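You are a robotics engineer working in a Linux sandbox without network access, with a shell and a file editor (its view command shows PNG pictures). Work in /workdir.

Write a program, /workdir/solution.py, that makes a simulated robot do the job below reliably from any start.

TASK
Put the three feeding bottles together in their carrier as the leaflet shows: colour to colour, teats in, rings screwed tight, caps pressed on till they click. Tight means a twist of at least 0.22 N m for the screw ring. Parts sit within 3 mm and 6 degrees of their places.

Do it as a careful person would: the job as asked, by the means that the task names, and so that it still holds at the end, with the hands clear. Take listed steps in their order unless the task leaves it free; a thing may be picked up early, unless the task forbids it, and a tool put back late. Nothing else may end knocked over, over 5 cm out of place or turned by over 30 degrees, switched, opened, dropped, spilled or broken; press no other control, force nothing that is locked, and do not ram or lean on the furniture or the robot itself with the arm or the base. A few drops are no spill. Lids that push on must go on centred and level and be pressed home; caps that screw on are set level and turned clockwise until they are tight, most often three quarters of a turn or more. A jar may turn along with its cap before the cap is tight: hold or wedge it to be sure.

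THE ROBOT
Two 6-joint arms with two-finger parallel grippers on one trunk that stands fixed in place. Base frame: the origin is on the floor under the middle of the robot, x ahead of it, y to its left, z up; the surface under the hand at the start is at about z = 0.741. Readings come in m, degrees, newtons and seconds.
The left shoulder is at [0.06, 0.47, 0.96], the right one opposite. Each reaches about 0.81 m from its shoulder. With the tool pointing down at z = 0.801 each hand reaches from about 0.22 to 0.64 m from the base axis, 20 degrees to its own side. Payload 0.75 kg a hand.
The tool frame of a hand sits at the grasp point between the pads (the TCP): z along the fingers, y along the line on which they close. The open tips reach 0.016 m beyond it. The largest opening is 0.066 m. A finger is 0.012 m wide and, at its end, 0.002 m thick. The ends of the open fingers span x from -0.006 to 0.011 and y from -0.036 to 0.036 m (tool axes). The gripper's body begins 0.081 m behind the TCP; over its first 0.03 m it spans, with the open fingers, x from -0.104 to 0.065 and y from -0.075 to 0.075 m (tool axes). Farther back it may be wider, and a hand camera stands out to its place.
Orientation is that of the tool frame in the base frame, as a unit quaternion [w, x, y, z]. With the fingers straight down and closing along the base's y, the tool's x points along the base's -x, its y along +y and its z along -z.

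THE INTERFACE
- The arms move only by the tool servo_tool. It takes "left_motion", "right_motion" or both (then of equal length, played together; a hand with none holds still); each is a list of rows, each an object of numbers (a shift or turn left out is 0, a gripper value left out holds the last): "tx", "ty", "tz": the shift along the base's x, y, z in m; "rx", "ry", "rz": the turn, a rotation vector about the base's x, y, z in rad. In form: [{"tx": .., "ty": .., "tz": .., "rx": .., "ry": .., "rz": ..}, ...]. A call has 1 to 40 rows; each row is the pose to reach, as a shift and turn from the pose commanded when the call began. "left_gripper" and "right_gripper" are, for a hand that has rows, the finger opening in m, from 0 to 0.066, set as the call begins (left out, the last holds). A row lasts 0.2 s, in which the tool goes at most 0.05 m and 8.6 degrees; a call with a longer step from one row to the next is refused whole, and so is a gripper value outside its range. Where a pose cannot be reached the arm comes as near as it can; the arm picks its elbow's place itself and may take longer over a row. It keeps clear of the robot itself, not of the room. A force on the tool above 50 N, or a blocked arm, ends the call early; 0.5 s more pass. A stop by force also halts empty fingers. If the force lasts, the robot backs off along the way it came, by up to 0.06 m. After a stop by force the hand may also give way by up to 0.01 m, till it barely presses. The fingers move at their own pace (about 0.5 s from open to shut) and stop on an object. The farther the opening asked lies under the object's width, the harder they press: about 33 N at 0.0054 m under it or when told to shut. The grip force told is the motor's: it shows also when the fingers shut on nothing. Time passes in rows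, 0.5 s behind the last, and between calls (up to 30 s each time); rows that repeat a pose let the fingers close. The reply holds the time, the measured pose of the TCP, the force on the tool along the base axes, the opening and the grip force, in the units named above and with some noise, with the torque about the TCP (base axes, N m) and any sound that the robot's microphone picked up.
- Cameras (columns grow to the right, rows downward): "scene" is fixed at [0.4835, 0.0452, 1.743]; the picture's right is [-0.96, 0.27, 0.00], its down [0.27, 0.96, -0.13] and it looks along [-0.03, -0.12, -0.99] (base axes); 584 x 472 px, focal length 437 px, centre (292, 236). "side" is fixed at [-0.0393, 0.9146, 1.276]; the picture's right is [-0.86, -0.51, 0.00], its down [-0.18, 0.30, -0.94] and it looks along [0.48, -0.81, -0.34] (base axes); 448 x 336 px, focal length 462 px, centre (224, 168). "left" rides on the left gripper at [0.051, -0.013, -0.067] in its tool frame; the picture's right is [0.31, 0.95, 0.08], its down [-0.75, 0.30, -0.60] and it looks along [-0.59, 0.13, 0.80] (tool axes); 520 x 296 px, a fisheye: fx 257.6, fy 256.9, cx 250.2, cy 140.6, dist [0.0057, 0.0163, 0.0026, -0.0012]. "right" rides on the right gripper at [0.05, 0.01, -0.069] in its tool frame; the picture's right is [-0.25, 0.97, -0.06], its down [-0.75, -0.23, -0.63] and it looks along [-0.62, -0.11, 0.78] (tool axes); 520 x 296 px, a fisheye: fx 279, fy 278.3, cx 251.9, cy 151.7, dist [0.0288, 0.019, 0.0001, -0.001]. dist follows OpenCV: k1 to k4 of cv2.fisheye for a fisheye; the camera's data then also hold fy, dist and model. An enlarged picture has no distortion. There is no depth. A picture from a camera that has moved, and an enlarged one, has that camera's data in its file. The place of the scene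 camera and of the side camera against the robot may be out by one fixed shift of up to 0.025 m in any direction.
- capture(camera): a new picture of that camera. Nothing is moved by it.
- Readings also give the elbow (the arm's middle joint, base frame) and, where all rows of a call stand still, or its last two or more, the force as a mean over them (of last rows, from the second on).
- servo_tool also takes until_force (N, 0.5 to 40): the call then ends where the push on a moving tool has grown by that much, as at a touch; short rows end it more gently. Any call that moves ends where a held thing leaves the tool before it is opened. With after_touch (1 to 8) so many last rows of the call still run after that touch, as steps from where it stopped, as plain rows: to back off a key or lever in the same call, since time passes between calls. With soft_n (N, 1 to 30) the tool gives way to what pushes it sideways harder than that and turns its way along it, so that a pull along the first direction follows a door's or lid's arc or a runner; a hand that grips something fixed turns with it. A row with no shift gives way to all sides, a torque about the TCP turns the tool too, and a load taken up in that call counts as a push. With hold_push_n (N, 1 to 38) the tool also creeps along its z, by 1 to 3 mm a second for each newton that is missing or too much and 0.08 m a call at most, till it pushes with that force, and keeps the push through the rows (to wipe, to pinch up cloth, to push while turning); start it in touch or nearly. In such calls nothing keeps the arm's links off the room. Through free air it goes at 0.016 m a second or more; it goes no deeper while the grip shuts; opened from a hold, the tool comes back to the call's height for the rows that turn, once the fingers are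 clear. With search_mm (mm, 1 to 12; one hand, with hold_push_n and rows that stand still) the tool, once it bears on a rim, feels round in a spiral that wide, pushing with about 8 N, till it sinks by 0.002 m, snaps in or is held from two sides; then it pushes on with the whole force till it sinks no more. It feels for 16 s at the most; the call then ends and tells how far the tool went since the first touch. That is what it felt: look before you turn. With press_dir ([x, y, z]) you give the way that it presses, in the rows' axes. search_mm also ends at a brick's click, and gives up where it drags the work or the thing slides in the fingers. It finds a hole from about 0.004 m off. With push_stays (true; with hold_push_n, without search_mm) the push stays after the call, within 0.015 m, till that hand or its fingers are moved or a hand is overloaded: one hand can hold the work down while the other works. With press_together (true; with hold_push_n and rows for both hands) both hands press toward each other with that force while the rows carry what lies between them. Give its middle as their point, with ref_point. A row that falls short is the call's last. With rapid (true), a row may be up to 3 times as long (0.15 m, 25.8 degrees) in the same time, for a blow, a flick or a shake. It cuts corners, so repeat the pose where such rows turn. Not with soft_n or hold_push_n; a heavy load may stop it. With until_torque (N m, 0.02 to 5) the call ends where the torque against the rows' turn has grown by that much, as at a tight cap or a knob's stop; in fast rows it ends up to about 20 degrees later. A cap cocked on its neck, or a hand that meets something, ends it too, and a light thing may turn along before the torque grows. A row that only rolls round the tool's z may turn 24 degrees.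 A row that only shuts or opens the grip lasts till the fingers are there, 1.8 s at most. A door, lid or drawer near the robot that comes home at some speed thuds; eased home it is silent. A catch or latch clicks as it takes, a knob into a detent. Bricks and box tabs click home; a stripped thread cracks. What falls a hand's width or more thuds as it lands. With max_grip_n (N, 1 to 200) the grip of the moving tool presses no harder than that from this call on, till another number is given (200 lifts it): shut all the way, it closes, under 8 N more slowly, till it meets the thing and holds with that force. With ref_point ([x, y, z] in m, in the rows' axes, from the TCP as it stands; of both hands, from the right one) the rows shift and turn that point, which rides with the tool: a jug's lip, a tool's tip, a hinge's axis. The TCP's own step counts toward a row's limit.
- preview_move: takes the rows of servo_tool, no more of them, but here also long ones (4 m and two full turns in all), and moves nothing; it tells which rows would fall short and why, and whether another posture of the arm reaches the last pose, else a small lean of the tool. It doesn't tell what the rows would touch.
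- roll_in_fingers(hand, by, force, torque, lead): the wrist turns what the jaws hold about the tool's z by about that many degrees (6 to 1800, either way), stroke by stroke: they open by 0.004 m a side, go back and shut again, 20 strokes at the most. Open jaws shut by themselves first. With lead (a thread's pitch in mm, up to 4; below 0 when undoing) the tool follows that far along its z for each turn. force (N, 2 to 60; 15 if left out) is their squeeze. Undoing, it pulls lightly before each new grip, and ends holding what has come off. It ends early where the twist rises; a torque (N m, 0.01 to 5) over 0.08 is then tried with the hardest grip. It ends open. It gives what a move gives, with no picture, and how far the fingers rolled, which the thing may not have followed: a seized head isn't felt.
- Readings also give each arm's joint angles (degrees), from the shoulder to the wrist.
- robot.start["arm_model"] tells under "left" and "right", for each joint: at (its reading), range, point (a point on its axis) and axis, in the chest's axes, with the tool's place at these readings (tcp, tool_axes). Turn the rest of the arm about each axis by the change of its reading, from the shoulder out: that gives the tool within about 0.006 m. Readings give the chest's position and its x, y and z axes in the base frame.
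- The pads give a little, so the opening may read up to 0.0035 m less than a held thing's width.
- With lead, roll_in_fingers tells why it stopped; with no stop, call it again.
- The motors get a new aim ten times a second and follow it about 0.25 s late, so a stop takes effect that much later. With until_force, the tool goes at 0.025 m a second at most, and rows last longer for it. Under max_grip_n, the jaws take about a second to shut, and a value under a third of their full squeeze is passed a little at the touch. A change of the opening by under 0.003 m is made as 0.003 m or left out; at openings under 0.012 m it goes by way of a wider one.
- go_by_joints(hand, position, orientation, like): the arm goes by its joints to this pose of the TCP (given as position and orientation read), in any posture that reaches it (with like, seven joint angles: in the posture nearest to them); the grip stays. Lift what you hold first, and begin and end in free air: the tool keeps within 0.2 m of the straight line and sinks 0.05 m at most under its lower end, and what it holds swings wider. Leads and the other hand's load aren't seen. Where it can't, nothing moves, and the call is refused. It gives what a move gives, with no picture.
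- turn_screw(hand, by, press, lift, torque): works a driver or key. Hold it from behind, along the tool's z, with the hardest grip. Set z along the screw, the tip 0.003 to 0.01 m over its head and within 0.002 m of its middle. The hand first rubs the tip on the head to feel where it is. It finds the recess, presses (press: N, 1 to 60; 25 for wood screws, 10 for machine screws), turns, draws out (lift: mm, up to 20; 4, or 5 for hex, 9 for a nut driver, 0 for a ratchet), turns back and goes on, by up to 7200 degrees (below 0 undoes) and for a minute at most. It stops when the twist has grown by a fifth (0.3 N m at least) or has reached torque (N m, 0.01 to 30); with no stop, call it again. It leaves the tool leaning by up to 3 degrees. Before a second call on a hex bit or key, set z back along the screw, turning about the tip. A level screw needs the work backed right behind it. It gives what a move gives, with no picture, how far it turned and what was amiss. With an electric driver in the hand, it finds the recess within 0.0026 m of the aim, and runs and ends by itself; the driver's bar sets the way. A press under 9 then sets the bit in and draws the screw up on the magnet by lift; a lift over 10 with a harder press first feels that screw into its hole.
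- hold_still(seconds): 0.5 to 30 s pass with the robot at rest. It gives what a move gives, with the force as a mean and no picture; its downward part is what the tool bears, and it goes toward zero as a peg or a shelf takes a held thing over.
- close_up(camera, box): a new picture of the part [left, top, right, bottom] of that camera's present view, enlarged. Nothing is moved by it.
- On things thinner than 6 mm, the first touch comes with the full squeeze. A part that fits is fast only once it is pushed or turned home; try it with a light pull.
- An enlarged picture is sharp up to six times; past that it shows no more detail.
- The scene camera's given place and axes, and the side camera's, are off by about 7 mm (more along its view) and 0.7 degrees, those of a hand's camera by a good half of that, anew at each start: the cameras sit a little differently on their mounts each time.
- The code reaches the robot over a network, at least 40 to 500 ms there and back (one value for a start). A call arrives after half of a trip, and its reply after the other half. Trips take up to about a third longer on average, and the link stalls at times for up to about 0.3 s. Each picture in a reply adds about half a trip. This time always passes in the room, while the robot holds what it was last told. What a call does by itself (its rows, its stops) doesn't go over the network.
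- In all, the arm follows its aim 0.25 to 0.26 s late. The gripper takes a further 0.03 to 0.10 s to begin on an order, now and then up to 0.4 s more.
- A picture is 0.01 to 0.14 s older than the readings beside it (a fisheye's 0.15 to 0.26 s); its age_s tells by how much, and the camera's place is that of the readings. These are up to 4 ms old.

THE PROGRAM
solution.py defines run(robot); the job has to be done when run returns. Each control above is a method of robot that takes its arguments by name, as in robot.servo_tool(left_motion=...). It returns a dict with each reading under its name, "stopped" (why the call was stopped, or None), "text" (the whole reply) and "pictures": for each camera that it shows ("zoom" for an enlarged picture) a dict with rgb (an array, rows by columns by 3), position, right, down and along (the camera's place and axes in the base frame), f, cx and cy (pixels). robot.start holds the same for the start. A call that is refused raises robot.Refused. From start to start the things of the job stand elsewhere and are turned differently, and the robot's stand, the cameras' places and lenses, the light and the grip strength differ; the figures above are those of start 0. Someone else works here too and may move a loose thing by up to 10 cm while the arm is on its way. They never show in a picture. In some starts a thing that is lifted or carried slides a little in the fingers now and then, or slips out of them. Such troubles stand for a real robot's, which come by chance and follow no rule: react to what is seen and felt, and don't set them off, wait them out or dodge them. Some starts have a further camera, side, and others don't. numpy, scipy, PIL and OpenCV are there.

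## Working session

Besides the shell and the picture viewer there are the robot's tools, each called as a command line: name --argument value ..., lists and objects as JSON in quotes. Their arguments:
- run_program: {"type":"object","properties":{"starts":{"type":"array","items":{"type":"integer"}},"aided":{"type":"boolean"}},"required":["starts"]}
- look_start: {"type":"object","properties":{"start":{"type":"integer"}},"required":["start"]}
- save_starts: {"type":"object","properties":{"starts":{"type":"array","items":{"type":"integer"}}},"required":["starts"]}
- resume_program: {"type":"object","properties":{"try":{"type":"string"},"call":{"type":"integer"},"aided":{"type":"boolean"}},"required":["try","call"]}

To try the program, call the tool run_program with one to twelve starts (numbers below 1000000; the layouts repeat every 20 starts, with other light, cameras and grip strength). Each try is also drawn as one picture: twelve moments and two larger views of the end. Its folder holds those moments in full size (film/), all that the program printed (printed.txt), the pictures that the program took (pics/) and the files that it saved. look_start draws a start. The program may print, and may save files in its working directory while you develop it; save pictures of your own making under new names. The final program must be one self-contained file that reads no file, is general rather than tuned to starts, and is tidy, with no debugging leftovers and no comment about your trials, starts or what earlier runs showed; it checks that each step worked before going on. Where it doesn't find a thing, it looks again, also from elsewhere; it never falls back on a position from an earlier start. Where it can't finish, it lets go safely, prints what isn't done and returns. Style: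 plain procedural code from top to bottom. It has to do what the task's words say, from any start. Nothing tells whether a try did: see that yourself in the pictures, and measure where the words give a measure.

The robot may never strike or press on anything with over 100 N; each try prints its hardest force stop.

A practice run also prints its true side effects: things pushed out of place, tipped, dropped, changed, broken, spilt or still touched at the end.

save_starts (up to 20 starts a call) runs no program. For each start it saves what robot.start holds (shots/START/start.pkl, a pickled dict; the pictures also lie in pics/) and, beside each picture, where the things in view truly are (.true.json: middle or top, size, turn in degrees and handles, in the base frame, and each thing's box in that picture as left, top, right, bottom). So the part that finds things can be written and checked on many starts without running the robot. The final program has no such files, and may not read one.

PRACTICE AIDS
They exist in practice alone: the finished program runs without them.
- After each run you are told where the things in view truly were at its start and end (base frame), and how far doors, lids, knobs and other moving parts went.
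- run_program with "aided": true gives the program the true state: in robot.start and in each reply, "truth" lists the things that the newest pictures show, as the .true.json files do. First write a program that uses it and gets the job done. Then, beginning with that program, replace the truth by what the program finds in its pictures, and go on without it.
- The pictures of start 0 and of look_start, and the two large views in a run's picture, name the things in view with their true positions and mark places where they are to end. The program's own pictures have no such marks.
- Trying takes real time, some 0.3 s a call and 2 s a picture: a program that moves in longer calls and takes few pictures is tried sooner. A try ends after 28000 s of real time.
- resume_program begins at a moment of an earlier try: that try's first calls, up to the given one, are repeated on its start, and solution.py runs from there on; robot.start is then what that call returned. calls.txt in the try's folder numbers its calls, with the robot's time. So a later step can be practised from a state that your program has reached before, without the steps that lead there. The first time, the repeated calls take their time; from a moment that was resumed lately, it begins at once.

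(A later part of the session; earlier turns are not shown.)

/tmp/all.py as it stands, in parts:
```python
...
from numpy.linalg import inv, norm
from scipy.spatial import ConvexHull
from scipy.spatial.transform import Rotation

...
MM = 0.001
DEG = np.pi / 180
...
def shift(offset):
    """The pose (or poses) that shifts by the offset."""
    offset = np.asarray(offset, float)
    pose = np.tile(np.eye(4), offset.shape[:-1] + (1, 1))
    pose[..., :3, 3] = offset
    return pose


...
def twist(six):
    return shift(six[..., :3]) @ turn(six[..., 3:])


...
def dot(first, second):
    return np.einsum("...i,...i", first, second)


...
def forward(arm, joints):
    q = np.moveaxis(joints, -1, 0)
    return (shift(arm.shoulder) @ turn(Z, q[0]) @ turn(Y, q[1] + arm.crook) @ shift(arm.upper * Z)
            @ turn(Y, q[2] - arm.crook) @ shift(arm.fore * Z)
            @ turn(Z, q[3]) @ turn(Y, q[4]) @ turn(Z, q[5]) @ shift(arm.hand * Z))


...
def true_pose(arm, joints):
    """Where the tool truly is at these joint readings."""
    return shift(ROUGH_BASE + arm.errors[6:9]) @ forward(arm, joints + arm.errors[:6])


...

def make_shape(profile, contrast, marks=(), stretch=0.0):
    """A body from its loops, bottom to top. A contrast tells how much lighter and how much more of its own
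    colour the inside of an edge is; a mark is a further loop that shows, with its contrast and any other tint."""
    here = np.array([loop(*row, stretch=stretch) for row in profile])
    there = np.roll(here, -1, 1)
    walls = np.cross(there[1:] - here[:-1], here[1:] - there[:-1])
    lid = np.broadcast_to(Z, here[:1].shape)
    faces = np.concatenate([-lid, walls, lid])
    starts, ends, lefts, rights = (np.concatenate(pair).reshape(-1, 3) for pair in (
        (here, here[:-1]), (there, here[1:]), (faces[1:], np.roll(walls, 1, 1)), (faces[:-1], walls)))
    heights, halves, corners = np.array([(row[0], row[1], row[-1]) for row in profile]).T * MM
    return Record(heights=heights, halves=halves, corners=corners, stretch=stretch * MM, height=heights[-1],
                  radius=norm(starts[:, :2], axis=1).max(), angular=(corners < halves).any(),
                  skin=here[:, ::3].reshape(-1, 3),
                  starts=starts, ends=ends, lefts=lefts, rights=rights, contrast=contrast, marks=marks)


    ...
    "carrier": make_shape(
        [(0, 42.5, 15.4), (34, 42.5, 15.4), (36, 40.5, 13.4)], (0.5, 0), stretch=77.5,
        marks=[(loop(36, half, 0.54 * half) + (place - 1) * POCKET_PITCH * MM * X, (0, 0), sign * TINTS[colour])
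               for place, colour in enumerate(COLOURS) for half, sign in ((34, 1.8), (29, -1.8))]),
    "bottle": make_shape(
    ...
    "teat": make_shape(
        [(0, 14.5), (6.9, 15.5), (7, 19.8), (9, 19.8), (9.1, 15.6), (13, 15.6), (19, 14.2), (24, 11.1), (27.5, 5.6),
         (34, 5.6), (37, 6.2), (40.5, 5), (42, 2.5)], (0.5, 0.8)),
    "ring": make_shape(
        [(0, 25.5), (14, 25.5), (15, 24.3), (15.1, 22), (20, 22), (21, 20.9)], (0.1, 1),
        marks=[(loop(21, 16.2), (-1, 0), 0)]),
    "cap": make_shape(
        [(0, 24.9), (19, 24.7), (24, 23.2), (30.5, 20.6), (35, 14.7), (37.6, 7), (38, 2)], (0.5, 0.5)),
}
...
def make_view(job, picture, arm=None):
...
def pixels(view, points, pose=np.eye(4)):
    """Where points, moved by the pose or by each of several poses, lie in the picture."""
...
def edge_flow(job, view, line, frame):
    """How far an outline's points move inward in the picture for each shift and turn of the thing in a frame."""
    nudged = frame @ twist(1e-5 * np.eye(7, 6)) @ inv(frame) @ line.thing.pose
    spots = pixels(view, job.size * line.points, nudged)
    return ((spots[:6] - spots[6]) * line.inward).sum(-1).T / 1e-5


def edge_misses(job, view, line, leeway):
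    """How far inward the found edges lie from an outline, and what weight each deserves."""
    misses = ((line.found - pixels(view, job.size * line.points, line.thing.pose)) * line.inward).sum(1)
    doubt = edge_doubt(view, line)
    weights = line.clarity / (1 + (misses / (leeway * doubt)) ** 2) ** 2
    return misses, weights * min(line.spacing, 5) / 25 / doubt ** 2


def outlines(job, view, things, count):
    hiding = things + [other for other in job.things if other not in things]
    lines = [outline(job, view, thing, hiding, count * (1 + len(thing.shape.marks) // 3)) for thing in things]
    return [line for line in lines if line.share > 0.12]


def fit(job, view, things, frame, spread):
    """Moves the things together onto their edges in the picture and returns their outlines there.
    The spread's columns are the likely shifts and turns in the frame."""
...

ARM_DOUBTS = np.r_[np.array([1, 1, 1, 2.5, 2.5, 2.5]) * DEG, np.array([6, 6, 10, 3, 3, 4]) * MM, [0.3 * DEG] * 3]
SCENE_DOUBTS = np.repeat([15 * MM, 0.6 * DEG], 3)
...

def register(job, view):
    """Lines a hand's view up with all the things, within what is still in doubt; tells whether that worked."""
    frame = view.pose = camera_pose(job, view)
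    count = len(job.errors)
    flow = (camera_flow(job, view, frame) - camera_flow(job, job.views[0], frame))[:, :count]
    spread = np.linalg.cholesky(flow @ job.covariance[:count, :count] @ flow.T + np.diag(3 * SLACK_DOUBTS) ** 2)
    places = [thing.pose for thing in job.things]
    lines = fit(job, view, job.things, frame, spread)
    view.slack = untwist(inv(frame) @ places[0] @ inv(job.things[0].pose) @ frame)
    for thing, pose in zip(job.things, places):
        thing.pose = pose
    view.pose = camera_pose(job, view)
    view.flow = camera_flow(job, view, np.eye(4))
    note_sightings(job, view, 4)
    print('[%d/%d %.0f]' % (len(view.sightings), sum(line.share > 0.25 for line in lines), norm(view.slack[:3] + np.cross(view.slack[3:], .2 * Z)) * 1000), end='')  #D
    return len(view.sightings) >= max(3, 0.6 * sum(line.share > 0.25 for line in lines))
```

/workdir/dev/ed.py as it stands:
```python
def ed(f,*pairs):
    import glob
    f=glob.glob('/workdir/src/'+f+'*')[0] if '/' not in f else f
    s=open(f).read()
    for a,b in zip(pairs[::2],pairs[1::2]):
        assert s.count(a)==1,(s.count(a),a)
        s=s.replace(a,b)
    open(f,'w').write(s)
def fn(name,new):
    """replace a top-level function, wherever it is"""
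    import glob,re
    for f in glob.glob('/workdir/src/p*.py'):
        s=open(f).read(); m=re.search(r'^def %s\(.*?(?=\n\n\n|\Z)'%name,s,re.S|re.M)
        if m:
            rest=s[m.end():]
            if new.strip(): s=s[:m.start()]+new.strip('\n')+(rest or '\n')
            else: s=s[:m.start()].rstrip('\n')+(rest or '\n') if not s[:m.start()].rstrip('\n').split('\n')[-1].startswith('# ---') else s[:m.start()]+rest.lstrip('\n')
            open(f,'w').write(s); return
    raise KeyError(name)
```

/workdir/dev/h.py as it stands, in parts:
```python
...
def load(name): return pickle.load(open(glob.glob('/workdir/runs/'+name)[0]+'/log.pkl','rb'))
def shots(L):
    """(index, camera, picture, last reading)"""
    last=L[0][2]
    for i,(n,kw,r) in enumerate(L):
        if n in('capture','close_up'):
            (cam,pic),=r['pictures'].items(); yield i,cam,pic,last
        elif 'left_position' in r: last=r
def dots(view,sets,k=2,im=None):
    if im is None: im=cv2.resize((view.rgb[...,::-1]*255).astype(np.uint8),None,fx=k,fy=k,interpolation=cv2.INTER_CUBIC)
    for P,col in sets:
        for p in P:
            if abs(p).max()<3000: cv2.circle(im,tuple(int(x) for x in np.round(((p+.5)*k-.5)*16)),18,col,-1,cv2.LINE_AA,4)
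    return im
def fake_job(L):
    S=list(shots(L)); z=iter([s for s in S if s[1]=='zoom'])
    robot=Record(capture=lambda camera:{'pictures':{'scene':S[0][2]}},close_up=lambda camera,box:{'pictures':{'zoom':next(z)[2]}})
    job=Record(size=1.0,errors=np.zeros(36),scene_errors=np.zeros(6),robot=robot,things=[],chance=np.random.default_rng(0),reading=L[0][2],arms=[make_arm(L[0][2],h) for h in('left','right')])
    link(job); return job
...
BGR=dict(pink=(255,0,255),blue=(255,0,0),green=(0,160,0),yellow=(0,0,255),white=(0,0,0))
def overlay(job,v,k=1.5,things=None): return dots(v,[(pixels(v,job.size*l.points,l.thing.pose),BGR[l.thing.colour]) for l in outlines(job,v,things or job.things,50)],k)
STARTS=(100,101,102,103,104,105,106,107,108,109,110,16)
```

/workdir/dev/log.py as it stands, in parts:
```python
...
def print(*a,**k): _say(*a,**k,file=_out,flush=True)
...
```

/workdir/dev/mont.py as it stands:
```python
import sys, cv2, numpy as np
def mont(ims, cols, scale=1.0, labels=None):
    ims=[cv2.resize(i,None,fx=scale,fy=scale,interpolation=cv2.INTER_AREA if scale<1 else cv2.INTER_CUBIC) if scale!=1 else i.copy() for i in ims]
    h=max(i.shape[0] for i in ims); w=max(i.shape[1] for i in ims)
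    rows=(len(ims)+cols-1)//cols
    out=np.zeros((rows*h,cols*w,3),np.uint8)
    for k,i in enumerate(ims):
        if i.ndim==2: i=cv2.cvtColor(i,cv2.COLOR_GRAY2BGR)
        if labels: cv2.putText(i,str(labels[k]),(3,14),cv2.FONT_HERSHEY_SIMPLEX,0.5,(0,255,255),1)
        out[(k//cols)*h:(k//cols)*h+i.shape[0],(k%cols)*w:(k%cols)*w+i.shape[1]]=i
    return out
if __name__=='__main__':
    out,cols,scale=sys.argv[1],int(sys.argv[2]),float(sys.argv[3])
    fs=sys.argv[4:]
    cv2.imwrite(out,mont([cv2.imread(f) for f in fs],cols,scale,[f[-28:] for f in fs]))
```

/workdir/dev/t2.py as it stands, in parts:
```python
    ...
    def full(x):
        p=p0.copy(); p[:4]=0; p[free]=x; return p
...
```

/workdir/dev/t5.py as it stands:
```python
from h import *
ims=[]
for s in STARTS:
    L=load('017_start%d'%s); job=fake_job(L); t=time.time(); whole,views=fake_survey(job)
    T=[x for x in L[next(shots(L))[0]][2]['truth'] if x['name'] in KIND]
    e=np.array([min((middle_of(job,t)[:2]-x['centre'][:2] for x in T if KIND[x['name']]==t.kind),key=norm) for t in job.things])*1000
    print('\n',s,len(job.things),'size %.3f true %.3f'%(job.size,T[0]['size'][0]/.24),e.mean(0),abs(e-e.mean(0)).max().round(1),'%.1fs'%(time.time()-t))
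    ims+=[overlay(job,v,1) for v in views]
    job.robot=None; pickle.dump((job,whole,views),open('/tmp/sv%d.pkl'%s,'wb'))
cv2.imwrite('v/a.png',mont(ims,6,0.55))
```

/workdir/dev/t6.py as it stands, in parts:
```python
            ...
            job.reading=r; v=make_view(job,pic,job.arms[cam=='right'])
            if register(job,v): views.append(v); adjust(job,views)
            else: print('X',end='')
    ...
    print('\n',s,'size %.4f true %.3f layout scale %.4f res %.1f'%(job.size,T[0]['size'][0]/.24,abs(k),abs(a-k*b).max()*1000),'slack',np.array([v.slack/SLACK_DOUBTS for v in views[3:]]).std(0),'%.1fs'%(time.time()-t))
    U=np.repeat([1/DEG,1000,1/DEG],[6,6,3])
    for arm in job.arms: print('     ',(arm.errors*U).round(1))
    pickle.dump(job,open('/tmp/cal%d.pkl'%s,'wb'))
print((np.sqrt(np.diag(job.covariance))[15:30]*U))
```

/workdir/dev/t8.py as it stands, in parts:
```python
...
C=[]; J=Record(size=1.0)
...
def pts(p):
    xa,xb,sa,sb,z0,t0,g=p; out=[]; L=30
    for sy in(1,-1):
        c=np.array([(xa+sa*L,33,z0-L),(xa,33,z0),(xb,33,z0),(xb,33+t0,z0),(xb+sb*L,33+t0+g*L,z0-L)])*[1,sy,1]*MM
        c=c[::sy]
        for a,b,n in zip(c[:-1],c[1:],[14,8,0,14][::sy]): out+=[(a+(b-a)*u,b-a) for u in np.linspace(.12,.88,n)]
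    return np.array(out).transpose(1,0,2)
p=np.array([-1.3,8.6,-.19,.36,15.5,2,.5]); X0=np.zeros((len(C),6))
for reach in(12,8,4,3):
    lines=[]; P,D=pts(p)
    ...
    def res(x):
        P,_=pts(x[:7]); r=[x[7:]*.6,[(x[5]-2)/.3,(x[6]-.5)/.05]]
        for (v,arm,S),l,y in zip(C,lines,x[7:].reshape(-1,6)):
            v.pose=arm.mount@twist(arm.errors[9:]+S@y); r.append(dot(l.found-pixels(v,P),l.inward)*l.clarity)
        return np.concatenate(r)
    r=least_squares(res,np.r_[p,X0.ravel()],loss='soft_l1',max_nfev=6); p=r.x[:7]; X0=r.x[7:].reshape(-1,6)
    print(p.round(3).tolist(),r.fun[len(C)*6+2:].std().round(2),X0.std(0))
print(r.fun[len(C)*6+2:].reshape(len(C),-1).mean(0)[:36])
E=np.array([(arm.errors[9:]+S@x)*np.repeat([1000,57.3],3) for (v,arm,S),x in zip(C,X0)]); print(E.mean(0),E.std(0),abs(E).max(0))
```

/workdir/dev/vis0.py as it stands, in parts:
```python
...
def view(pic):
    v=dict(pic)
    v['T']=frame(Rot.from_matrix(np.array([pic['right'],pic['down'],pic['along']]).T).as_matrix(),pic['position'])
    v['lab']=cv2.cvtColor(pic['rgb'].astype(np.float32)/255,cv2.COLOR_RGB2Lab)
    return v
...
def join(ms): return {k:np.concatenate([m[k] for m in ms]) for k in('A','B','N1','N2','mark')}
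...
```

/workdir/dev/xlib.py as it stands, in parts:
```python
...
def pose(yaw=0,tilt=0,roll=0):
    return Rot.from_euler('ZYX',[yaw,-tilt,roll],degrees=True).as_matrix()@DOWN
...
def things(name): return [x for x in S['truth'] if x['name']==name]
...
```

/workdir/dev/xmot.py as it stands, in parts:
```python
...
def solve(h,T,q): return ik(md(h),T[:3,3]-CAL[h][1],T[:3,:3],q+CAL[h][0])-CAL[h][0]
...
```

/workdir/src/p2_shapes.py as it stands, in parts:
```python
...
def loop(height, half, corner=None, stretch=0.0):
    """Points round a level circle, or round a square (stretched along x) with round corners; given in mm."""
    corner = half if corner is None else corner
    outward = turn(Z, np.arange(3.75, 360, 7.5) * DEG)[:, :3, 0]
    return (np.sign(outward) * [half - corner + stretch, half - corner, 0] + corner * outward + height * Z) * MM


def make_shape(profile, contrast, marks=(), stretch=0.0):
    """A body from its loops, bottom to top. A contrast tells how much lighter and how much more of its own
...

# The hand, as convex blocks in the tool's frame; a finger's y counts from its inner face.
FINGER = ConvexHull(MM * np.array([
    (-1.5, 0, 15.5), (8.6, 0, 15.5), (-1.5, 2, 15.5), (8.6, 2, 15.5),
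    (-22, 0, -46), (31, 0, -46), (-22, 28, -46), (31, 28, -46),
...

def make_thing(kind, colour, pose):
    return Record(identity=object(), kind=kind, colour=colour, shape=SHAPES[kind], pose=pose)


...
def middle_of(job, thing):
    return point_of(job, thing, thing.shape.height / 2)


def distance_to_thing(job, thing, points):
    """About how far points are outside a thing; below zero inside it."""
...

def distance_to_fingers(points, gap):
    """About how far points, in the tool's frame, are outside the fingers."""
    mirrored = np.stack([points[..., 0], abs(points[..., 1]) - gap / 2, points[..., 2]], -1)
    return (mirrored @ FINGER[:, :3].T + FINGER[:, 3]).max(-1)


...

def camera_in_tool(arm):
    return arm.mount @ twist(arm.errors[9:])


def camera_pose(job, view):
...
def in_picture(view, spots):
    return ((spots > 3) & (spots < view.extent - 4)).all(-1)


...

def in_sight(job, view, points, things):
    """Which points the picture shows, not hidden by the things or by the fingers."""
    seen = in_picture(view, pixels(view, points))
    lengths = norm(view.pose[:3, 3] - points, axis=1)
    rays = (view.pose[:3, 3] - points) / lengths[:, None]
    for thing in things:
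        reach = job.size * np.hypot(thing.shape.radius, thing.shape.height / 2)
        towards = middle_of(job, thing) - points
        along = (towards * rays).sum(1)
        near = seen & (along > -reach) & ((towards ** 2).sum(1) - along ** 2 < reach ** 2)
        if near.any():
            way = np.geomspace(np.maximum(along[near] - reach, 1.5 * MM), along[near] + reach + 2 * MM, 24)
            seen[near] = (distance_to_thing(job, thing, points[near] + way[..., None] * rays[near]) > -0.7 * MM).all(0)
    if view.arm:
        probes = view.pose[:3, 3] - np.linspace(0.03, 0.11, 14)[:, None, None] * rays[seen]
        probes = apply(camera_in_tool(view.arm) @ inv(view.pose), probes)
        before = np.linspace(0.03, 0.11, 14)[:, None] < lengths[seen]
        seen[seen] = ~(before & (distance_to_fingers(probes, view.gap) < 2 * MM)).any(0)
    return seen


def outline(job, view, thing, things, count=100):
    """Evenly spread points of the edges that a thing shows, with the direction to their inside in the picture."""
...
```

```bash
cd /workdir && python3 - <<'E'
s=open('dev/t8.py').read()
a=s.index("    r=least_squares"); b=s.index("print(r.fun[len(C)*6+2:].reshape")
s=s[:a]+'''    x=np.r_[p,X0.ravel()]
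    for it in range(2):
        f=res(x); Jm=np.array([(res(x+1e-4*e)-f)/1e-4 for e in np.eye(len(x))]).T; w=1/(1+(f/(reach/3))**2); w[:len(C)*6+2]=1
        x=x-np.linalg.solve(Jm.T*w@Jm,Jm.T*w@f)
    r=Record(fun=res(x)); p=x[:7]; X0=x[7:].reshape(-1,6)
    print(p.round(3).tolist(),r.fun[len(C)*6+2:].std().round(2),X0.std(0))
cv2.imwrite('v/a.png',mont([dots(v,[(pixels(v,pts(p)[0]),(0,0,255))],1.6) for v,_,_ in C[:4]],2))
'''+s[b:]
s=s.replace("(x[5]-2)/.3,(x[6]-.5)/.05","(x[5]-2)/.02,(x[6]-.5)/.01").replace("-.19,.36,15.5","-.19,.15,15.5").replace("(12,8,4,3)","(12,8,4,3,3)")
open('dev/t8.py','w').write(s)
E
python3 dev/t8.py
```

```text
[-1.347, 8.356, -0.174, 0.202, 15.254, 1.986, 0.44] 0.66 [1.8  0.65 0.71 0.31 0.72 1.58]
[-1.325, 8.351, -0.175, 0.198, 15.27, 1.987, 0.444] 0.66 [1.74 0.64 0.73 0.31 0.71 1.45]
[-1.285, 8.352, -0.185, 0.193, 15.273, 1.991, 0.458] 0.7 [1.59 0.64 0.72 0.29 0.71 0.91]
[-1.247, 8.345, -0.194, 0.19, 15.297, 1.993, 0.465] 0.73 [1.45 0.65 0.72 0.28 0.71 0.64]
[-1.228, 8.333, -0.198, 0.19, 15.332, 1.993, 0.466] 0.73 [1.37 0.65 0.72 0.28 0.71 0.63]
[ 1.31  1.16  1.03  1.04  0.87  0.77  0.61  0.45  0.35  0.18  0.12 -0.01 -0.13 -0.24 -0.37 -0.34 -0.31 -0.34 -0.36 -0.33 -0.32 -0.32 -0.01  0.    0.01 -0.01 -0.02 -0.   -0.03  0.    0.04 -0.02  0.01 -0.03  0.01  0.  ]
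[ 0.48 -1.5  -1.88  0.12 -0.06  0.04] [2.64 2.14 4.59 0.22 0.3  0.26] [ 5.99  5.05 13.64  0.66  0.65  0.58]
```

View /workdir/v/a.png

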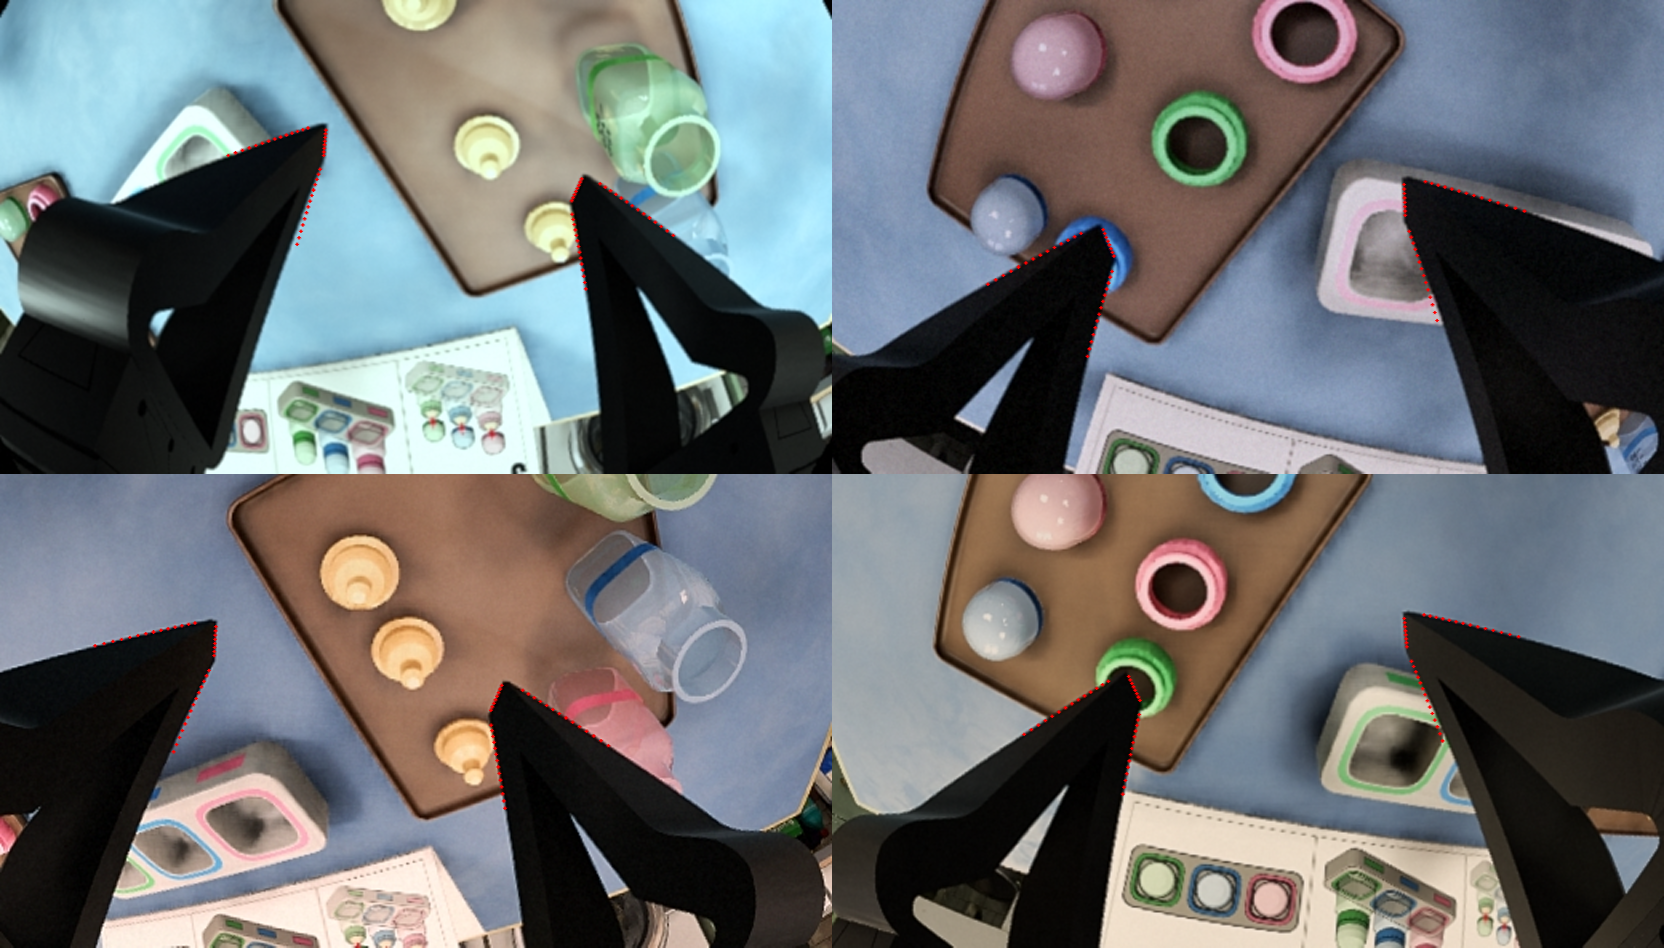

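```bash
cd /workdir && python3 - <<'E'
s=open('dev/t8.py').read()
s=s.replace("xa,xb,sa,sb,z0,t0,g=p;","xa,xb,sa,sb,z0,h,g=p; t0=2;").replace("(xa+sa*L,33,z0-L)","(xa+sa*L,33+h*L,z0-L)").replace("(x[5]-2)/.02,(x[6]-.5)/.01","0,(x[6]-.5)/.1").replace("15.5,2,.5]","15.5,0,.5]")
open('dev/t8.py','w').write(s)
E
python3 dev/t8.py
```

```text
[-1.473, 8.258, -0.327, 0.201, 15.568, 0.082, 0.444] 0.15 [0.83 0.66 0.75 0.28 0.77 0.41]
[-1.466, 8.256, -0.352, 0.201, 15.566, 0.097, 0.441] 0.11 [0.81 0.64 0.77 0.29 0.78 0.39]
[-1.464, 8.256, -0.353, 0.201, 15.566, 0.097, 0.44] 0.11 [0.81 0.64 0.77 0.29 0.78 0.39]
[-1.466, 8.256, -0.353, 0.201, 15.566, 0.097, 0.44] 0.11 [0.81 0.64 0.77 0.29 0.78 0.39]
[-1.464, 8.256, -0.353, 0.201, 15.565, 0.097, 0.44] 0.11 [0.81 0.64 0.77 0.29 0.78 0.39]
[ 0.06  0.04  0.04  0.02  0.    0.01 -0.01 -0.01 -0.04 -0.03 -0.08 -0.03 -0.04 -0.05 -0.05 -0.01  0.03  0.   -0.01  0.02  0.03  0.03 -0.01 -0.   -0.   -0.01 -0.01 -0.02 -0.03 -0.02  0.01 -0.   -0.02  0.   -0.02 -0.  ]
[ 0.54 -1.58 -1.92  0.1  -0.08  0.05] [2.62 2.11 4.61 0.22 0.23 0.29] [ 5.6   5.11 13.56  0.65  0.52  0.55]
```

```bash
cd /workdir && python3 - <<'E'
import sys; sys.path.insert(0,'dev')
from ed import *
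s=open('src/p2_shapes.py').read()
a=s.index("}\n\n# The hand, as convex"); b=s.index("def make_thing")
s=s[:a]+'''    "finger": make_shape([(0, 1, 0.2), (97, 17.6, 0.2)], (-1, 0), stretch=2),
    "fingertip": make_shape([(0, 1, 0.05), (35, 7, 0.05)], (-1, 0), stretch=2),
}


'''+s[b:]
open('src/p2_shapes.py','w').write(s)
ed('p1','from scipy.spatial import ConvexHull\n','')
fn('distance_to_fingers','''
def fingers(job, tool, gap, kind="finger"):
    """A hand's two fingers as things; their poses skew the shape into a finger's wedge."""
    wedges = [[[1.615, 0, -0.076, 3.4 * MM], [0, -1, 0.2685 * side, (gap / 2 + MM) * side],
               [0, 0, -1, 15.6 * MM], [0, 0, 0, 1]] for side in (1, -1)]
    return [make_thing(kind, "white", tool @ wedge / [job.size, job.size, job.size, 1]) for wedge in wedges]
''')
fn('in_sight','''
def in_sight(job, view, points, things):
    """Which points the picture shows, not hidden by the things."""
    seen = in_picture(view, pixels(view, points))
    rays = view.pose[:3, 3] - points
    rays /= norm(rays, axis=1, keepdims=True)
    for thing in things:
        reach = job.size * np.hypot(thing.shape.radius, thing.shape.height / 2) + 2 * MM
        towards = middle_of(job, thing) - points
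        along = dot(towards, rays)
        near = seen & (along + reach > 2 * MM) & (dot(towards, towards) - along ** 2 < reach ** 2)
        if near.any():
            way = np.geomspace(np.maximum(along[near] - reach, 1.5 * MM), along[near] + reach, 24)
            distances = distance_to_thing(job, thing, points[near] + way[..., None] * rays[near])
            seen[near] = distances.min(0) > (1 * MM if thing.kind == "finger" else -0.7 * MM)
    return seen
''')
fn('camera_in_tool','''
def camera_in_tool(arm):
    return twist(arm.errors[9:]) @ arm.mount
''')
fn('outlines','''
def outlines(job, view, things, count):
    hiding = things + [other for other in job.things if other not in things]
    if view.arm and things[0].kind != "fingertip":
        hiding += fingers(job, view.pose @ inv(camera_in_tool(view.arm)), view.gap)
    lines = [outline(job, view, thing, hiding, count * (1 + len(thing.shape.marks) // 3)) for thing in things]
    return [line for line in lines if line.share > 0.12]
''')
ed('p5','np.array([6, 6, 10, 3, 3, 4]) * MM, [0.3 * DEG] * 3]','np.array([6, 6, 10]) * MM,\n                   np.repeat([0.3 * MM, 0.25 * DEG], 3)]',
'def register(','''def mount_camera(job, view):
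    """Corrects where a hand's camera sits by where it shows the fingertips; tells whether it found them."""
    tips = fingers(job, view.pose @ inv(view.arm.mount), view.gap, "fingertip")
    expected = tips[0].pose
    lines = fit(job, view, tips, view.pose, np.diag([3 * MM, 3 * MM, 6 * MM, 0.3 * DEG, 0.3 * DEG, 0.3 * DEG]))
    print('<%.2f>' % min(line.support for line in lines), end='')  #D
    found = sum(line.support for line in lines) > 1
    if found:
        view.arm.mount = view.arm.mount @ inv(view.pose) @ expected @ inv(tips[0].pose) @ view.pose
    return found


def register(''')
ed('dev/t6.py',"            if register","            if not hasattr(v.arm,'ok'): v.arm.ok=mount_camera(job,v)\n            if register","    for arm in job.arms: print('     ',(arm.errors*U).round(1))","    print('     ',*[(arm.errors*U).round(1)[9:] for arm in job.arms],[t.kind for t,e in zip(job.things,abs(a-k*b)) if e>.001])")
E
python3 dev/t6.py | cut -c1-200 | sed 's/\[[0-9]*\/[0-9]* [0-9]*\]//g'
cat > dev/t9.py <<'E'
from h import *
# residual-based shape refinement: every number of the profile / marks is a parameter
P0=dict(
 carrier=(lambda a,c,b,s,ro,ri,k,p:make_shape([(0,a,c),(36-b,a,c),(36,a-b,c-b)],(0,0),[(loop(36,h,k/100*h)+(i-1)*p*MM*X,0,0) for i in range(3) for h in(ro,ri)],s),[42.5,15.4,2,77.5,34,29,54,78.1]),
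 bottle=(lambda a0,z1,a,c,zs,a2,c2,a3,c3,zn,rn,rm,ri,b0,b1,zt:make_shape([(0,a0,a0*.534),(z1,a,c),(zs,a,c),(76,a2,c2),(81,a3,c3),(zn,rn),(zt,rn)],(0,0),[(loop(zt,rm),0,0),(loop(zt,ri),0,0),(loop(b0,a,c),0,0),(loop(b1,a,c),0,0)]),[23.4,3,26,14,70.6,24.7,15,21.9,19,84,20,20,16.9,30,40,97]),
 teat=(lambda rs,z0,z1,rf,rd,r2,r3,zn,rn,rb,r4,zt:make_shape([(0,rs),(z0-.1,rs+1),(z0,rf),(z1,rf),(z1+.1,rd),(13,rd),(19,r2),(24,r3),(zn,rn),(34,rn),(37,rb),(40.5,r4),(zt,2.5)],(0,0)),[14.5,7,9,19.8,15.6,14.2,11.1,27.5,5.6,6.2,5,42]),
 ring=(lambda r0,r1,z1,rc,rt,zt,ri,zi:make_shape([(0,r0),(z1,r1),(z1+1,r1-1.2),(z1+1.1,rc),(zt-1,rc),(zt,rt)],(0,0),[(loop(zi,ri),0,0)]),[25.5,25.5,14,22,20.9,21,16.2,21]),
 cap=(lambda r0,r1,r2,r3,r4,z5,zt:make_shape([(0,r0),(19,r1),(24,r2),(30.5,r3),(35,r4),(z5,7),(zt,2)],(0,0)),[24.9,24.7,23.2,20.6,14.7,37.6,38]))
def segs(sh): return np.vstack([sh.starts]+[m[0] for m in sh.marks]),np.vstack([sh.ends]+[np.roll(m[0],-1,0) for m in sh.marks])
jobs=[pickle.load(open('/tmp/cal%d.pkl'%s,'rb')) for s in STARTS[:9]]
for kind,(f,p) in P0.items():
    p=np.array(p,float); A,B=segs(f(*p)); dS=[np.array(segs(f(*(p+.01*e))))-[A,B] for e in np.eye(len(p))]
    for hand in(0,1):
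        H=np.eye(len(p))*1.0; g=np.zeros(len(p)); sup=[]
        for job in jobs:
            for t in job.things:
                if t.kind!=kind: continue
                Js=[];R=[];W=[]
                for v in job.views:
                    for l in v.sightings:
                        if l.thing is t and bool(v.arm)==hand:
                            u=np.clip(dot(l.points[:,None]-A,B-A)/dot(B-A,B-A),0,1); k=norm(A+u[...,None]*(B-A)-l.points[:,None],axis=-1).argmin(1); u=u[np.arange(len(k)),k][:,None]
                            px=pixels(v,job.size*l.points,t.pose)
                            Jp=np.array([dot(pixels(v,job.size*(l.points+d[0][k]*(1-u)+d[1][k]*u),t.pose)-px,l.inward)/.01 for d in dS]).T
                            m,w=edge_misses(job,v,l,3); Js.append(np.c_[Jp,edge_flow(job,v,l,t.pose)[:,[0,1,5]]*[MM,MM,DEG]]); R.append(m); W.append(w); sup.append(l.support)
                if not Js: continue
                Jm,R,W=np.vstack(Js),np.concatenate(R),np.concatenate(W); M=Jm.T*W@Jm; b=Jm.T*W@R; n=len(p); K=M[:n,n:]@inv(M[n:,n:]+np.eye(3))
                H+=M[:n,:n]-K@M[n:,:n]; g+=b[:n]-K@b[n:]
        print(kind,['scene','hand'][hand],'sup %.2f'%np.mean(sup),' '.join('%s=%.1f(%.1f)'%x for x in zip(f.__code__.co_varnames,p+inv(H)@g,np.sqrt(np.diag(inv(H))))))
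E
python3 dev/t9.py
```

```text
<0.63><0.60>
 100 size 0.9521 true 0.954 layout scale 1.0029 res 2.1 slack [0.23 0.26 0.13 0.23 0.39 0.32] 5.3s
      [ 0.1  0.   0.   0.4 -0.  -0. ] [ 0.1  0.1 -0.   0.   0.2 -0. ] ['cap']
<0.62><0.58>
 101 size 0.9923 true 0.992 layout scale 1.0035 res 1.6 slack [0.23 0.45 0.42 0.41 0.36 0.46] 4.2s
      [-0.3 -0.   0.   0.3 -0.2  0. ] [ 0.2  0.1 -0.1 -0.1  0.  -0. ] ['bottle', 'bottle']
<0.62><0.53>
 102 size 1.0378 true 1.038 layout scale 1.0021 res 1.5 slack [0.13 0.26 0.26 0.28 0.29 0.3 ] 4.3s
      [ 0.1 -0.   0.  -0.1 -0.   0. ] [ 0.1  0.2  0.  -0.1  0.4 -0. ] ['ring']
<0.58><0.62>
 103 size 1.0106 true 1.012 layout scale 1.0037 res 1.8 slack [0.41 0.83 0.57 0.56 0.5  0.56] 4.7s
      [ 0.   0.2  0.   0.3 -0.1  0. ] [ 0.   0.  -0.   0.2  0.   0. ] ['teat', 'bottle', 'bottle']
<0.63><0.57>
 104 size 1.0645 true 1.067 layout scale 1.0022 res 1.6 slack [0.29 0.54 0.33 0.61 0.39 0.5 ] 4.3s
      [ 0.1 -0.  -0.   0.2 -0.4 -0. ] [-0.2  0.1 -0.1 -0.1 -0.   0. ] ['bottle', 'bottle', 'cap']
<0.60><0.53>
 105 size 0.9965 true 1.000 layout scale 1.0019 res 1.6 slack [0.24 0.31 0.3  0.37 0.38 0.51] 4.5s
      [-0.   0.1  0.1 -0.3  0.   0. ] [ 0.1  0.1  0.  -0.   0.2  0. ] ['cap', 'cap']
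<0.58><0.56>
 106 size 0.9678 true 0.967 layout scale 1.0054 res 1.7 slack [0.35 0.3  0.26 0.25 0.45 0.46] 4.7s
      [ 0.  -0.   0.   0.1  0.1 -0. ] [ 0.1  0.1 -0.  -0.  -0.1  0. ] ['bottle']
<0.63><0.61>
 107 size 1.0549 true 1.054 layout scale 1.0023 res 1.1 slack [0.27 0.32 0.31 0.42 0.4  0.31] 4.9s
      [-0.1 -0.2 -0.1  0.   0.1  0. ] [ 0.1  0.1 -0.  -0.3 -0.   0. ] ['bottle']
<0.62><0.60>
 108 size 0.9317 true 0.933 layout scale 1.0016 res 0.8 slack [0.18 0.21 0.22 0.31 0.16 0.27] 4.2s
      [-0.1  0.   0.1  0.3  0.1 -0. ] [ 0.2  0.  -0.   0.   0.3 -0. ] []
<0.60><0.62>
 109 size 0.9622 true 0.963 layout scale 1.0026 res 1.7 slack [0.35 0.6  0.36 0.39 0.37 0.45] 4.8s
      [ 0.  -0.2 -0.   0.3 -0.  -0. ] [0.1 0.2 0.  0.4 0.  0. ] ['bottle']
<0.62><0.41>
 110 size 0.9895 true 0.987 layout scale 1.0071 res 2.0 slack [0.67 0.6  0.36 0.57 0.74 0.51] 4.3s
      [ 0.2  0.1 -0.1  0.1  0.6  0. ] [ 0.1 -0.9  0.3  0.3 -0.1  0. ] ['cap']
<0.59>
 16 size 1.0356 true 1.038 layout scale 0.9973 res 0.5 slack [0.1  0.14 0.22 0.2  0.19 0.24] 2.1s
      [-0. -0. -0. -0. -0. -0.] [-0.   0.2  0.  -0.  -0.   0. ] []
[0.48 0.14 0.17 0.07 0.14 0.3  5.52 5.5  1.16 0.24 0.23 0.29 0.07 0.07 0.25]
carrier scene sup 0.92 a=42.8(0.1) c=15.7(0.4) b=1.7(0.4) s=77.2(0.1) ro=33.8(0.1) ri=29.0(0.1) k=56.0(0.6) p=78.2(0.1)
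carrier hand sup 0.72 a=42.1(0.1) c=14.2(0.3) b=1.1(0.1) s=77.6(0.1) ro=34.0(0.0) ri=28.6(0.0) k=56.8(0.4) p=78.3(0.0)
bottle scene sup 0.80 a0=23.4(1.0) z1=3.0(0.5) a=26.0(0.1) c=14.3(0.3) zs=70.3(0.6) a2=24.9(0.3) c2=15.2(0.9) a3=21.9(1.0) c3=19.0(1.0) zn=84.0(1.0) rn=20.1(0.1) rm=20.0(1.0) ri=16.9(0.1) b0=29.2(0.5) b1=40.1(0.5) zt=97.5(0.4)
bottle hand sup 0.67 a0=23.2(0.2) z1=2.6(0.2) a=26.0(0.1) c=14.3(0.2) zs=70.2(0.4) a2=24.7(0.1) c2=15.4(0.6) a3=22.0(0.3) c3=19.0(0.9) zn=84.0(0.8) rn=20.1(0.0) rm=20.0(1.0) ri=16.8(0.0) b0=29.9(0.1) b1=39.9(0.1) zt=97.1(0.0)
teat scene sup 0.67 rs=14.5(1.0) z0=6.7(0.5) z1=8.4(0.5) rf=19.9(0.1) rd=15.9(0.1) r2=14.6(0.2) r3=11.1(1.0) zn=27.4(1.0) rn=6.1(0.2) rb=5.7(0.2) r4=5.0(0.5) zt=42.0(1.0)
teat hand sup 0.60 rs=14.2(0.1) z0=6.7(0.1) z1=8.5(0.2) rf=19.9(0.1) rd=15.9(0.1) r2=14.3(0.1) r3=10.6(0.2) zn=26.9(0.7) rn=5.7(0.1) rb=6.0(0.1) r4=4.5(0.1) zt=41.6(0.4)
ring scene sup 0.80 r0=25.6(0.1) r1=25.6(0.1) z1=13.9(0.4) rc=21.6(0.1) rt=20.9(1.0) zt=23.0(0.5) ri=16.5(0.1) zi=20.6(0.3)
ring hand sup 0.77 r0=25.6(0.1) r1=25.7(0.1) z1=14.1(0.2) rc=21.8(0.1) rt=20.2(0.3) zt=21.5(0.2) ri=16.1(0.0) zi=20.8(0.1)
cap scene sup 0.83 r0=24.8(0.1) r1=24.5(0.1) r2=23.2(0.2) r3=20.8(0.2) r4=14.7(1.0) z5=37.6(1.0) zt=38.0(1.0)
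cap hand sup 0.69 r0=24.7(0.1) r1=24.4(0.1) r2=23.0(0.1) r3=20.4(0.1) r4=14.1(0.3) z5=36.7(0.6) zt=38.0(1.0)
```

```bash
cd /workdir && python3 - <<'E'
import sys; sys.path.insert(0,'dev')
from ed import *
ed('p2','marks=(), stretch=0.0):','marks=(), stretch=0.0, cut_off=False):','np.concatenate([-lid, walls, lid])','np.concatenate([-lid, walls, walls[-1:] if cut_off else lid])',
'(35, 7, 0.05)], (-1, 0), stretch=2)','(35, 7, 0.05)], (-1, 0), stretch=2, cut_off=True)',
'[(0, 42.5, 15.4), (34, 42.5, 15.4), (36, 40.5, 13.4)]','[(0, 42.3, 14.6), (34.7, 42.3, 14.6), (36, 41, 13.3)]','0.54 * half','0.565 * half','((34, 1.8), (29, -1.8))','((33.8, 1.8), (28.7, -1.8))','stretch=77.5','stretch=77.4',
'''[(0, 14.5), (6.9, 15.5), (7, 19.8), (9, 19.8), (9.1, 15.6), (13, 15.6), (19, 14.2), (24, 11.1), (27.5, 5.6),
         (34, 5.6), (37, 6.2), (40.5, 5), (42, 2.5)]''','''[(0, 14.2), (6.6, 15.2), (6.7, 19.9), (8.6, 19.9), (8.7, 15.9), (13, 15.9), (19, 14.3), (24, 10.6), (27, 5.7),
         (34, 5.7), (37, 6), (40.5, 4.5), (42, 2)]''',
'[(0, 25.5), (14, 25.5), (15, 24.3), (15.1, 22), (20, 22), (21, 20.9)]','[(0, 25.6), (14, 25.6), (15, 24.4), (15.1, 21.8), (20, 21.8), (21, 20.5)]',
'[(0, 24.9), (19, 24.7), (24, 23.2), (30.5, 20.6), (35, 14.7), (37.6, 7), (38, 2)]','[(0, 24.7), (19, 24.4), (24, 23), (30.5, 20.4), (35, 14.1), (37.3, 7), (38, 2)]')
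ed('p5','found = sum(line.support for line in lines) > 1','found = sum(line.support > 0.75 for line in lines) == 2')
E
python3 dev/t5.py | grep size | head -1
cat > dev/t6x.py <<'E'
import h,numpy as np,sys
mode=sys.argv.pop(1)
h.ARM_DOUBTS=np.r_[h.ARM_DOUBTS,np.full(6,1*h.DEG)]
def link(job):
    job.errors=np.zeros(48); job.arms[0].errors,job.arms[1].errors,job.scene_errors=np.split(job.errors,[21,42])
h.link=link
h.camera_in_tool=lambda arm:h.twist(arm.errors[9:15])@arm.mount
old=h.camera_pose; prev={}
def camera_pose(job,v):
    if not v.arm: return old(job,v)
    a=v.arm; q=v.joints
    if not hasattr(v,'g'):
        com=(h.forward(a,q+1e-5*np.eye(7,6))@h.shift([0,0,-0.1]))[:,2,3]; v.g=(com[:6]-com[6])/1e-5/[1,.4,.3,.1,.1,.1]
        v.d=np.sign(q-prev.get(id(a),q)); prev[id(a)]=q
    x=dict(none=0,grav=v.g,lash=v.d)[mode]*a.errors[15:]
    return h.true_pose(a,q+x)@h.camera_in_tool(a)@h.twist(v.slack)
h.camera_pose=camera_pose
s=open('dev/t6.py').read().replace("[6,6,3])","[6,6,9])").replace("[9:]","[15:]").replace("pickle.dump","(lambda *a:0)").replace("/tmp/cal%d","/tmp/x%d").replace("[15:30]","[21:42]")
exec(s)
E
for m in none grav lash; do python3 dev/t6x.py $m 101 103 104 109 110 | sed 's/\[[0-9]*\/[0-9]* [0-9]*\]//g' | tr -d '\n' | sed 's/> /\n/g;s/>X /\n/g' | cut -c1-230 ; done
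```

```text
 100 12 size 0.952 true 0.954 [-20.89 -19.63] 4.0 9.0s
<0.94><0.86
101 size 0.9933 true 0.992 layout scale 1.0029 res 1.6 slack [0.24 0.47 0.39 0.38 0.38 0.43] 4.4s      [-0. -0. -0. -0. -0. -0.] [-0. -0. -0. -0. -0. -0.] ['bottle', 'bottle']<0.92><0.93
103 size 1.0112 true 1.012 layout scale 1.0030 res 1.8 slack [0.34 0.75 0.53 0.57 0.45 0.54] 4.4s      [-0. -0. -0. -0. -0. -0.] [-0. -0. -0. -0. -0. -0.] ['teat', 'bottle', 'bottle']<0.94><0.88
104 size 1.0664 true 1.067 layout scale 1.0022 res 1.6 slack [0.29 0.55 0.3  0.61 0.39 0.49] 4.4s      [-0. -0. -0. -0. -0. -0.] [-0. -0. -0. -0. -0. -0.] ['bottle', 'bottle', 'cap']<0.93><0.94
109 size 0.9634 true 0.963 layout scale 1.0026 res 1.7 slack [0.33 0.6  0.36 0.42 0.38 0.43] 4.2s      [0. 0. 0. 0. 0. 0.] [0. 0. 0. 0. 0. 0.] ['bottle']<0.92><0.67
110 size 0.9904 true 0.987 layout scale 1.0061 res 2.0 slack [0.71 0.6  0.36 0.58 0.71 0.55] 4.3s      [0. 0. 0. 0. 0. 0.] [0. 0. 0. 0. 0. 0.] ['cap'][0.36 0.2  0.19 0.07 0.13 0.31 4.95 4.17 1.54 0.25 0.24 0.28 0.08 0.09 0.25 1.  
<0.94><0.86
101 size 0.9929 true 0.992 layout scale 1.0025 res 1.6 slack [0.23 0.53 0.33 0.34 0.39 0.32] 4.3s      [ 0.  -0.1 -0.2  0.3  0.1  0. ] [ 0.  -0.1 -0.3 -0.3  0.1  0. ] ['bottle', 'bottle']<0.92><0.93
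103 size 1.0111 true 1.012 layout scale 1.0028 res 1.8 slack [0.34 0.79 0.46 0.59 0.47 0.52] 4.3s      [-0.   0.3  0.   0.2  0.1 -0. ] [-0.   0.   0.  -0.1 -0.  -0. ] ['teat', 'bottle', 'bottle']<0.94><0.88
104 size 1.0655 true 1.067 layout scale 1.0014 res 1.7 slack [0.26 0.52 0.31 0.56 0.35 0.45] 4.2s      [-0.   0.1  0.1  0.4  0.2 -0. ] [-0.  -0.2  0.2 -0.1 -0.  -0. ] ['bottle', 'bottle', 'cap']<0.93><0.95
109 size 0.9626 true 0.963 layout scale 1.0018 res 1.7 slack [0.3  0.61 0.31 0.41 0.39 0.44] 4.1s      [ 0.  -0.2  0.1  0.1 -0.1  0. ] [ 0.  -0.1 -0.2  0.   0.1  0. ] ['bottle']<0.92><0.67
110 size 0.9896 true 0.987 layout scale 1.0051 res 2.0 slack [0.56 0.52 0.33 0.42 0.53 0.67] 4.3s      [ 0.  -0.1  0.3 -0.2 -0.1  0. ] [ 0.  -0.2  0.3  0.4  0.4  0. ] ['cap'][0.36 0.5  0.62 0.08 0.13 0.31 4.96 4.2  1.77 0.25 0.24 
<0.94><0.86
101 size 0.9948 true 0.992 layout scale 1.0045 res 1.5 slack [0.26 0.39 0.32 0.43 0.48 0.25] 4.6s      [ 0.  -0.1  0.   0.   0.  -0.1] [-0.  -0.   0.  -0.1  0.  -0. ] ['bottle', 'bottle']<0.92><0.93
103 size 1.0101 true 1.012 layout scale 1.0021 res 1.8 slack [0.49 0.62 0.47 0.54 0.54 0.52] 4.2s      [-0.  -0.1 -0.2 -0.  -0.  -0.1] [ 0.  0. -0.  0.  0.  0.] ['teat', 'bottle', 'bottle']<0.94><0.88
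104 size 1.0649 true 1.067 layout scale 1.0011 res 1.6 slack [0.33 0.4  0.23 0.46 0.41 0.43] 3.8s      [ 0.   0.2  0.1  0.   0.1 -0.1] [ 0.   0.1  0.1 -0.   0.  -0. ] ['bottle', 'bottle', 'cap']<0.93><0.95
109 size 0.9634 true 0.963 layout scale 1.0023 res 1.6 slack [0.39 0.44 0.27 0.41 0.43 0.34] 4.0s      [-0.   0.   0.1  0.  -0.  -0.1] [-0.  -0.1 -0.2 -0.  -0.1 -0. ] ['bottle']<0.92><0.67
110 size 0.9879 true 0.987 layout scale 1.0034 res 1.9 slack [0.62 0.45 0.37 0.43 0.64 0.45] 4.1s      [-0.  0. -0. -0.  0.  0.] [-0.   0.   0.   0.2  0.1  0.1] ['cap'][0.36 0.31 0.26 0.08 0.16 0.31 4.96 4.19 2.01 0.25 0.25 0.29 0
```

```bash
cd /workdir && python3 dev/t5.py > /tmp/t5.txt; cat > dev/t10.py <<'E'
from h import *
for s in STARTS:
    L=load('017_start%d'%s); job=fake_job(L)
    for arm in job.arms:
        M=arm.mount; out=[]
        for i,cam,pic,r in shots(L):
            if cam==arm.side:
                arm.mount=M; job.reading=r
                if mount_camera(job,make_view(job,pic,arm)): out.append((arm.mount@inv(M))[:3,3]*1000)
        if out: print(s,np.ptp(out,axis=0))
job,whole,views=pickle.load(open('/tmp/sv100.pkl','rb')); v=views[1]
cv2.imwrite('v/a.png',dots(v,[(pixels(v,v.cells[::3]),(0,0,0))],1.5,overlay(job,v)))
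E
python3 dev/t10.py
```

```text
<0.96><0.93><0.92><0.96><0.92><0.97><0.84><0.91>100 [0.08 0.07 0.23]
<0.90><0.90><0.97><0.87><0.95><0.88><0.89><0.96>100 [0.04 0.07 0.19]
<0.94><0.95><0.93><0.93><0.93><0.97><0.86><0.90>101 [0.12 0.05 0.3 ]
<0.86><0.90><0.95><0.86><0.95><0.89><0.85><0.97>101 [0.06 0.09 0.24]
<0.95><0.93><0.91><0.93><0.88><0.92><0.88><0.96>102 [0.04 0.07 0.15]
<0.82><0.79><0.85><0.89><0.96><0.84><0.89><0.95>102 [0.04 0.05 0.18]
<0.92><0.94><0.97><0.87><0.91><0.91><0.81><0.94>103 [0.09 0.09 0.21]
<0.93><0.92><0.81><0.89><0.95><0.94><0.82><0.93>103 [0.07 0.08 0.1 ]
<0.94><0.94><0.88><0.84><0.90><0.94><0.64><0.94>104 [0.04 0.06 0.19]
<0.88><0.89><0.68><0.89><0.88><0.81><0.93><0.96>104 [0.1  0.08 0.43]
<0.94><0.90><0.96><0.85><0.89><0.97><0.90><0.93>105 [0.03 0.07 0.2 ]
<0.82><0.93><0.94><0.82><0.90><0.90><0.87><0.96>105 [0.05 0.03 0.13]
<0.90><0.93><0.84><0.86><0.80><0.92><0.83><0.89>106 [0.08 0.08 0.25]
<0.87><0.57><0.88><0.84><0.89><0.85><0.72><0.87>106 [0.07 0.08 0.2 ]
<0.95><0.92><0.88><0.88><0.88><0.94><0.94><0.95>107 [0.06 0.07 0.14]
<0.91><0.93><0.92><0.92><0.93><0.82><0.90><0.74>107 [0.06 0.06 0.2 ]
<0.95><0.91><0.97><0.90><0.89><0.91><0.81><0.95>108 [0.13 0.08 0.24]
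<0.93><0.74><0.70><0.86><0.92><0.93><0.93><0.82>108 [0.05 0.05 0.24]
<0.93><0.87><0.97><0.90><0.96><0.94><0.85><0.92>109 [0.04 0.07 0.11]
<0.95><0.82><0.96><0.90><0.92><0.92><0.90><0.94>109 [0.04 0.07 0.19]
<0.92><0.90><0.87><0.87><0.95><0.88><0.81><0.86>110 [0.08 0.1  0.26]
<0.67><0.72><0.76><0.57><0.79><0.94><0.77><0.87>110 [0.04 0.06 0.26]
<0.90><0.80><0.90><0.88><0.87><0.90><0.94><0.90>16 [0.15 0.12 0.43]
```

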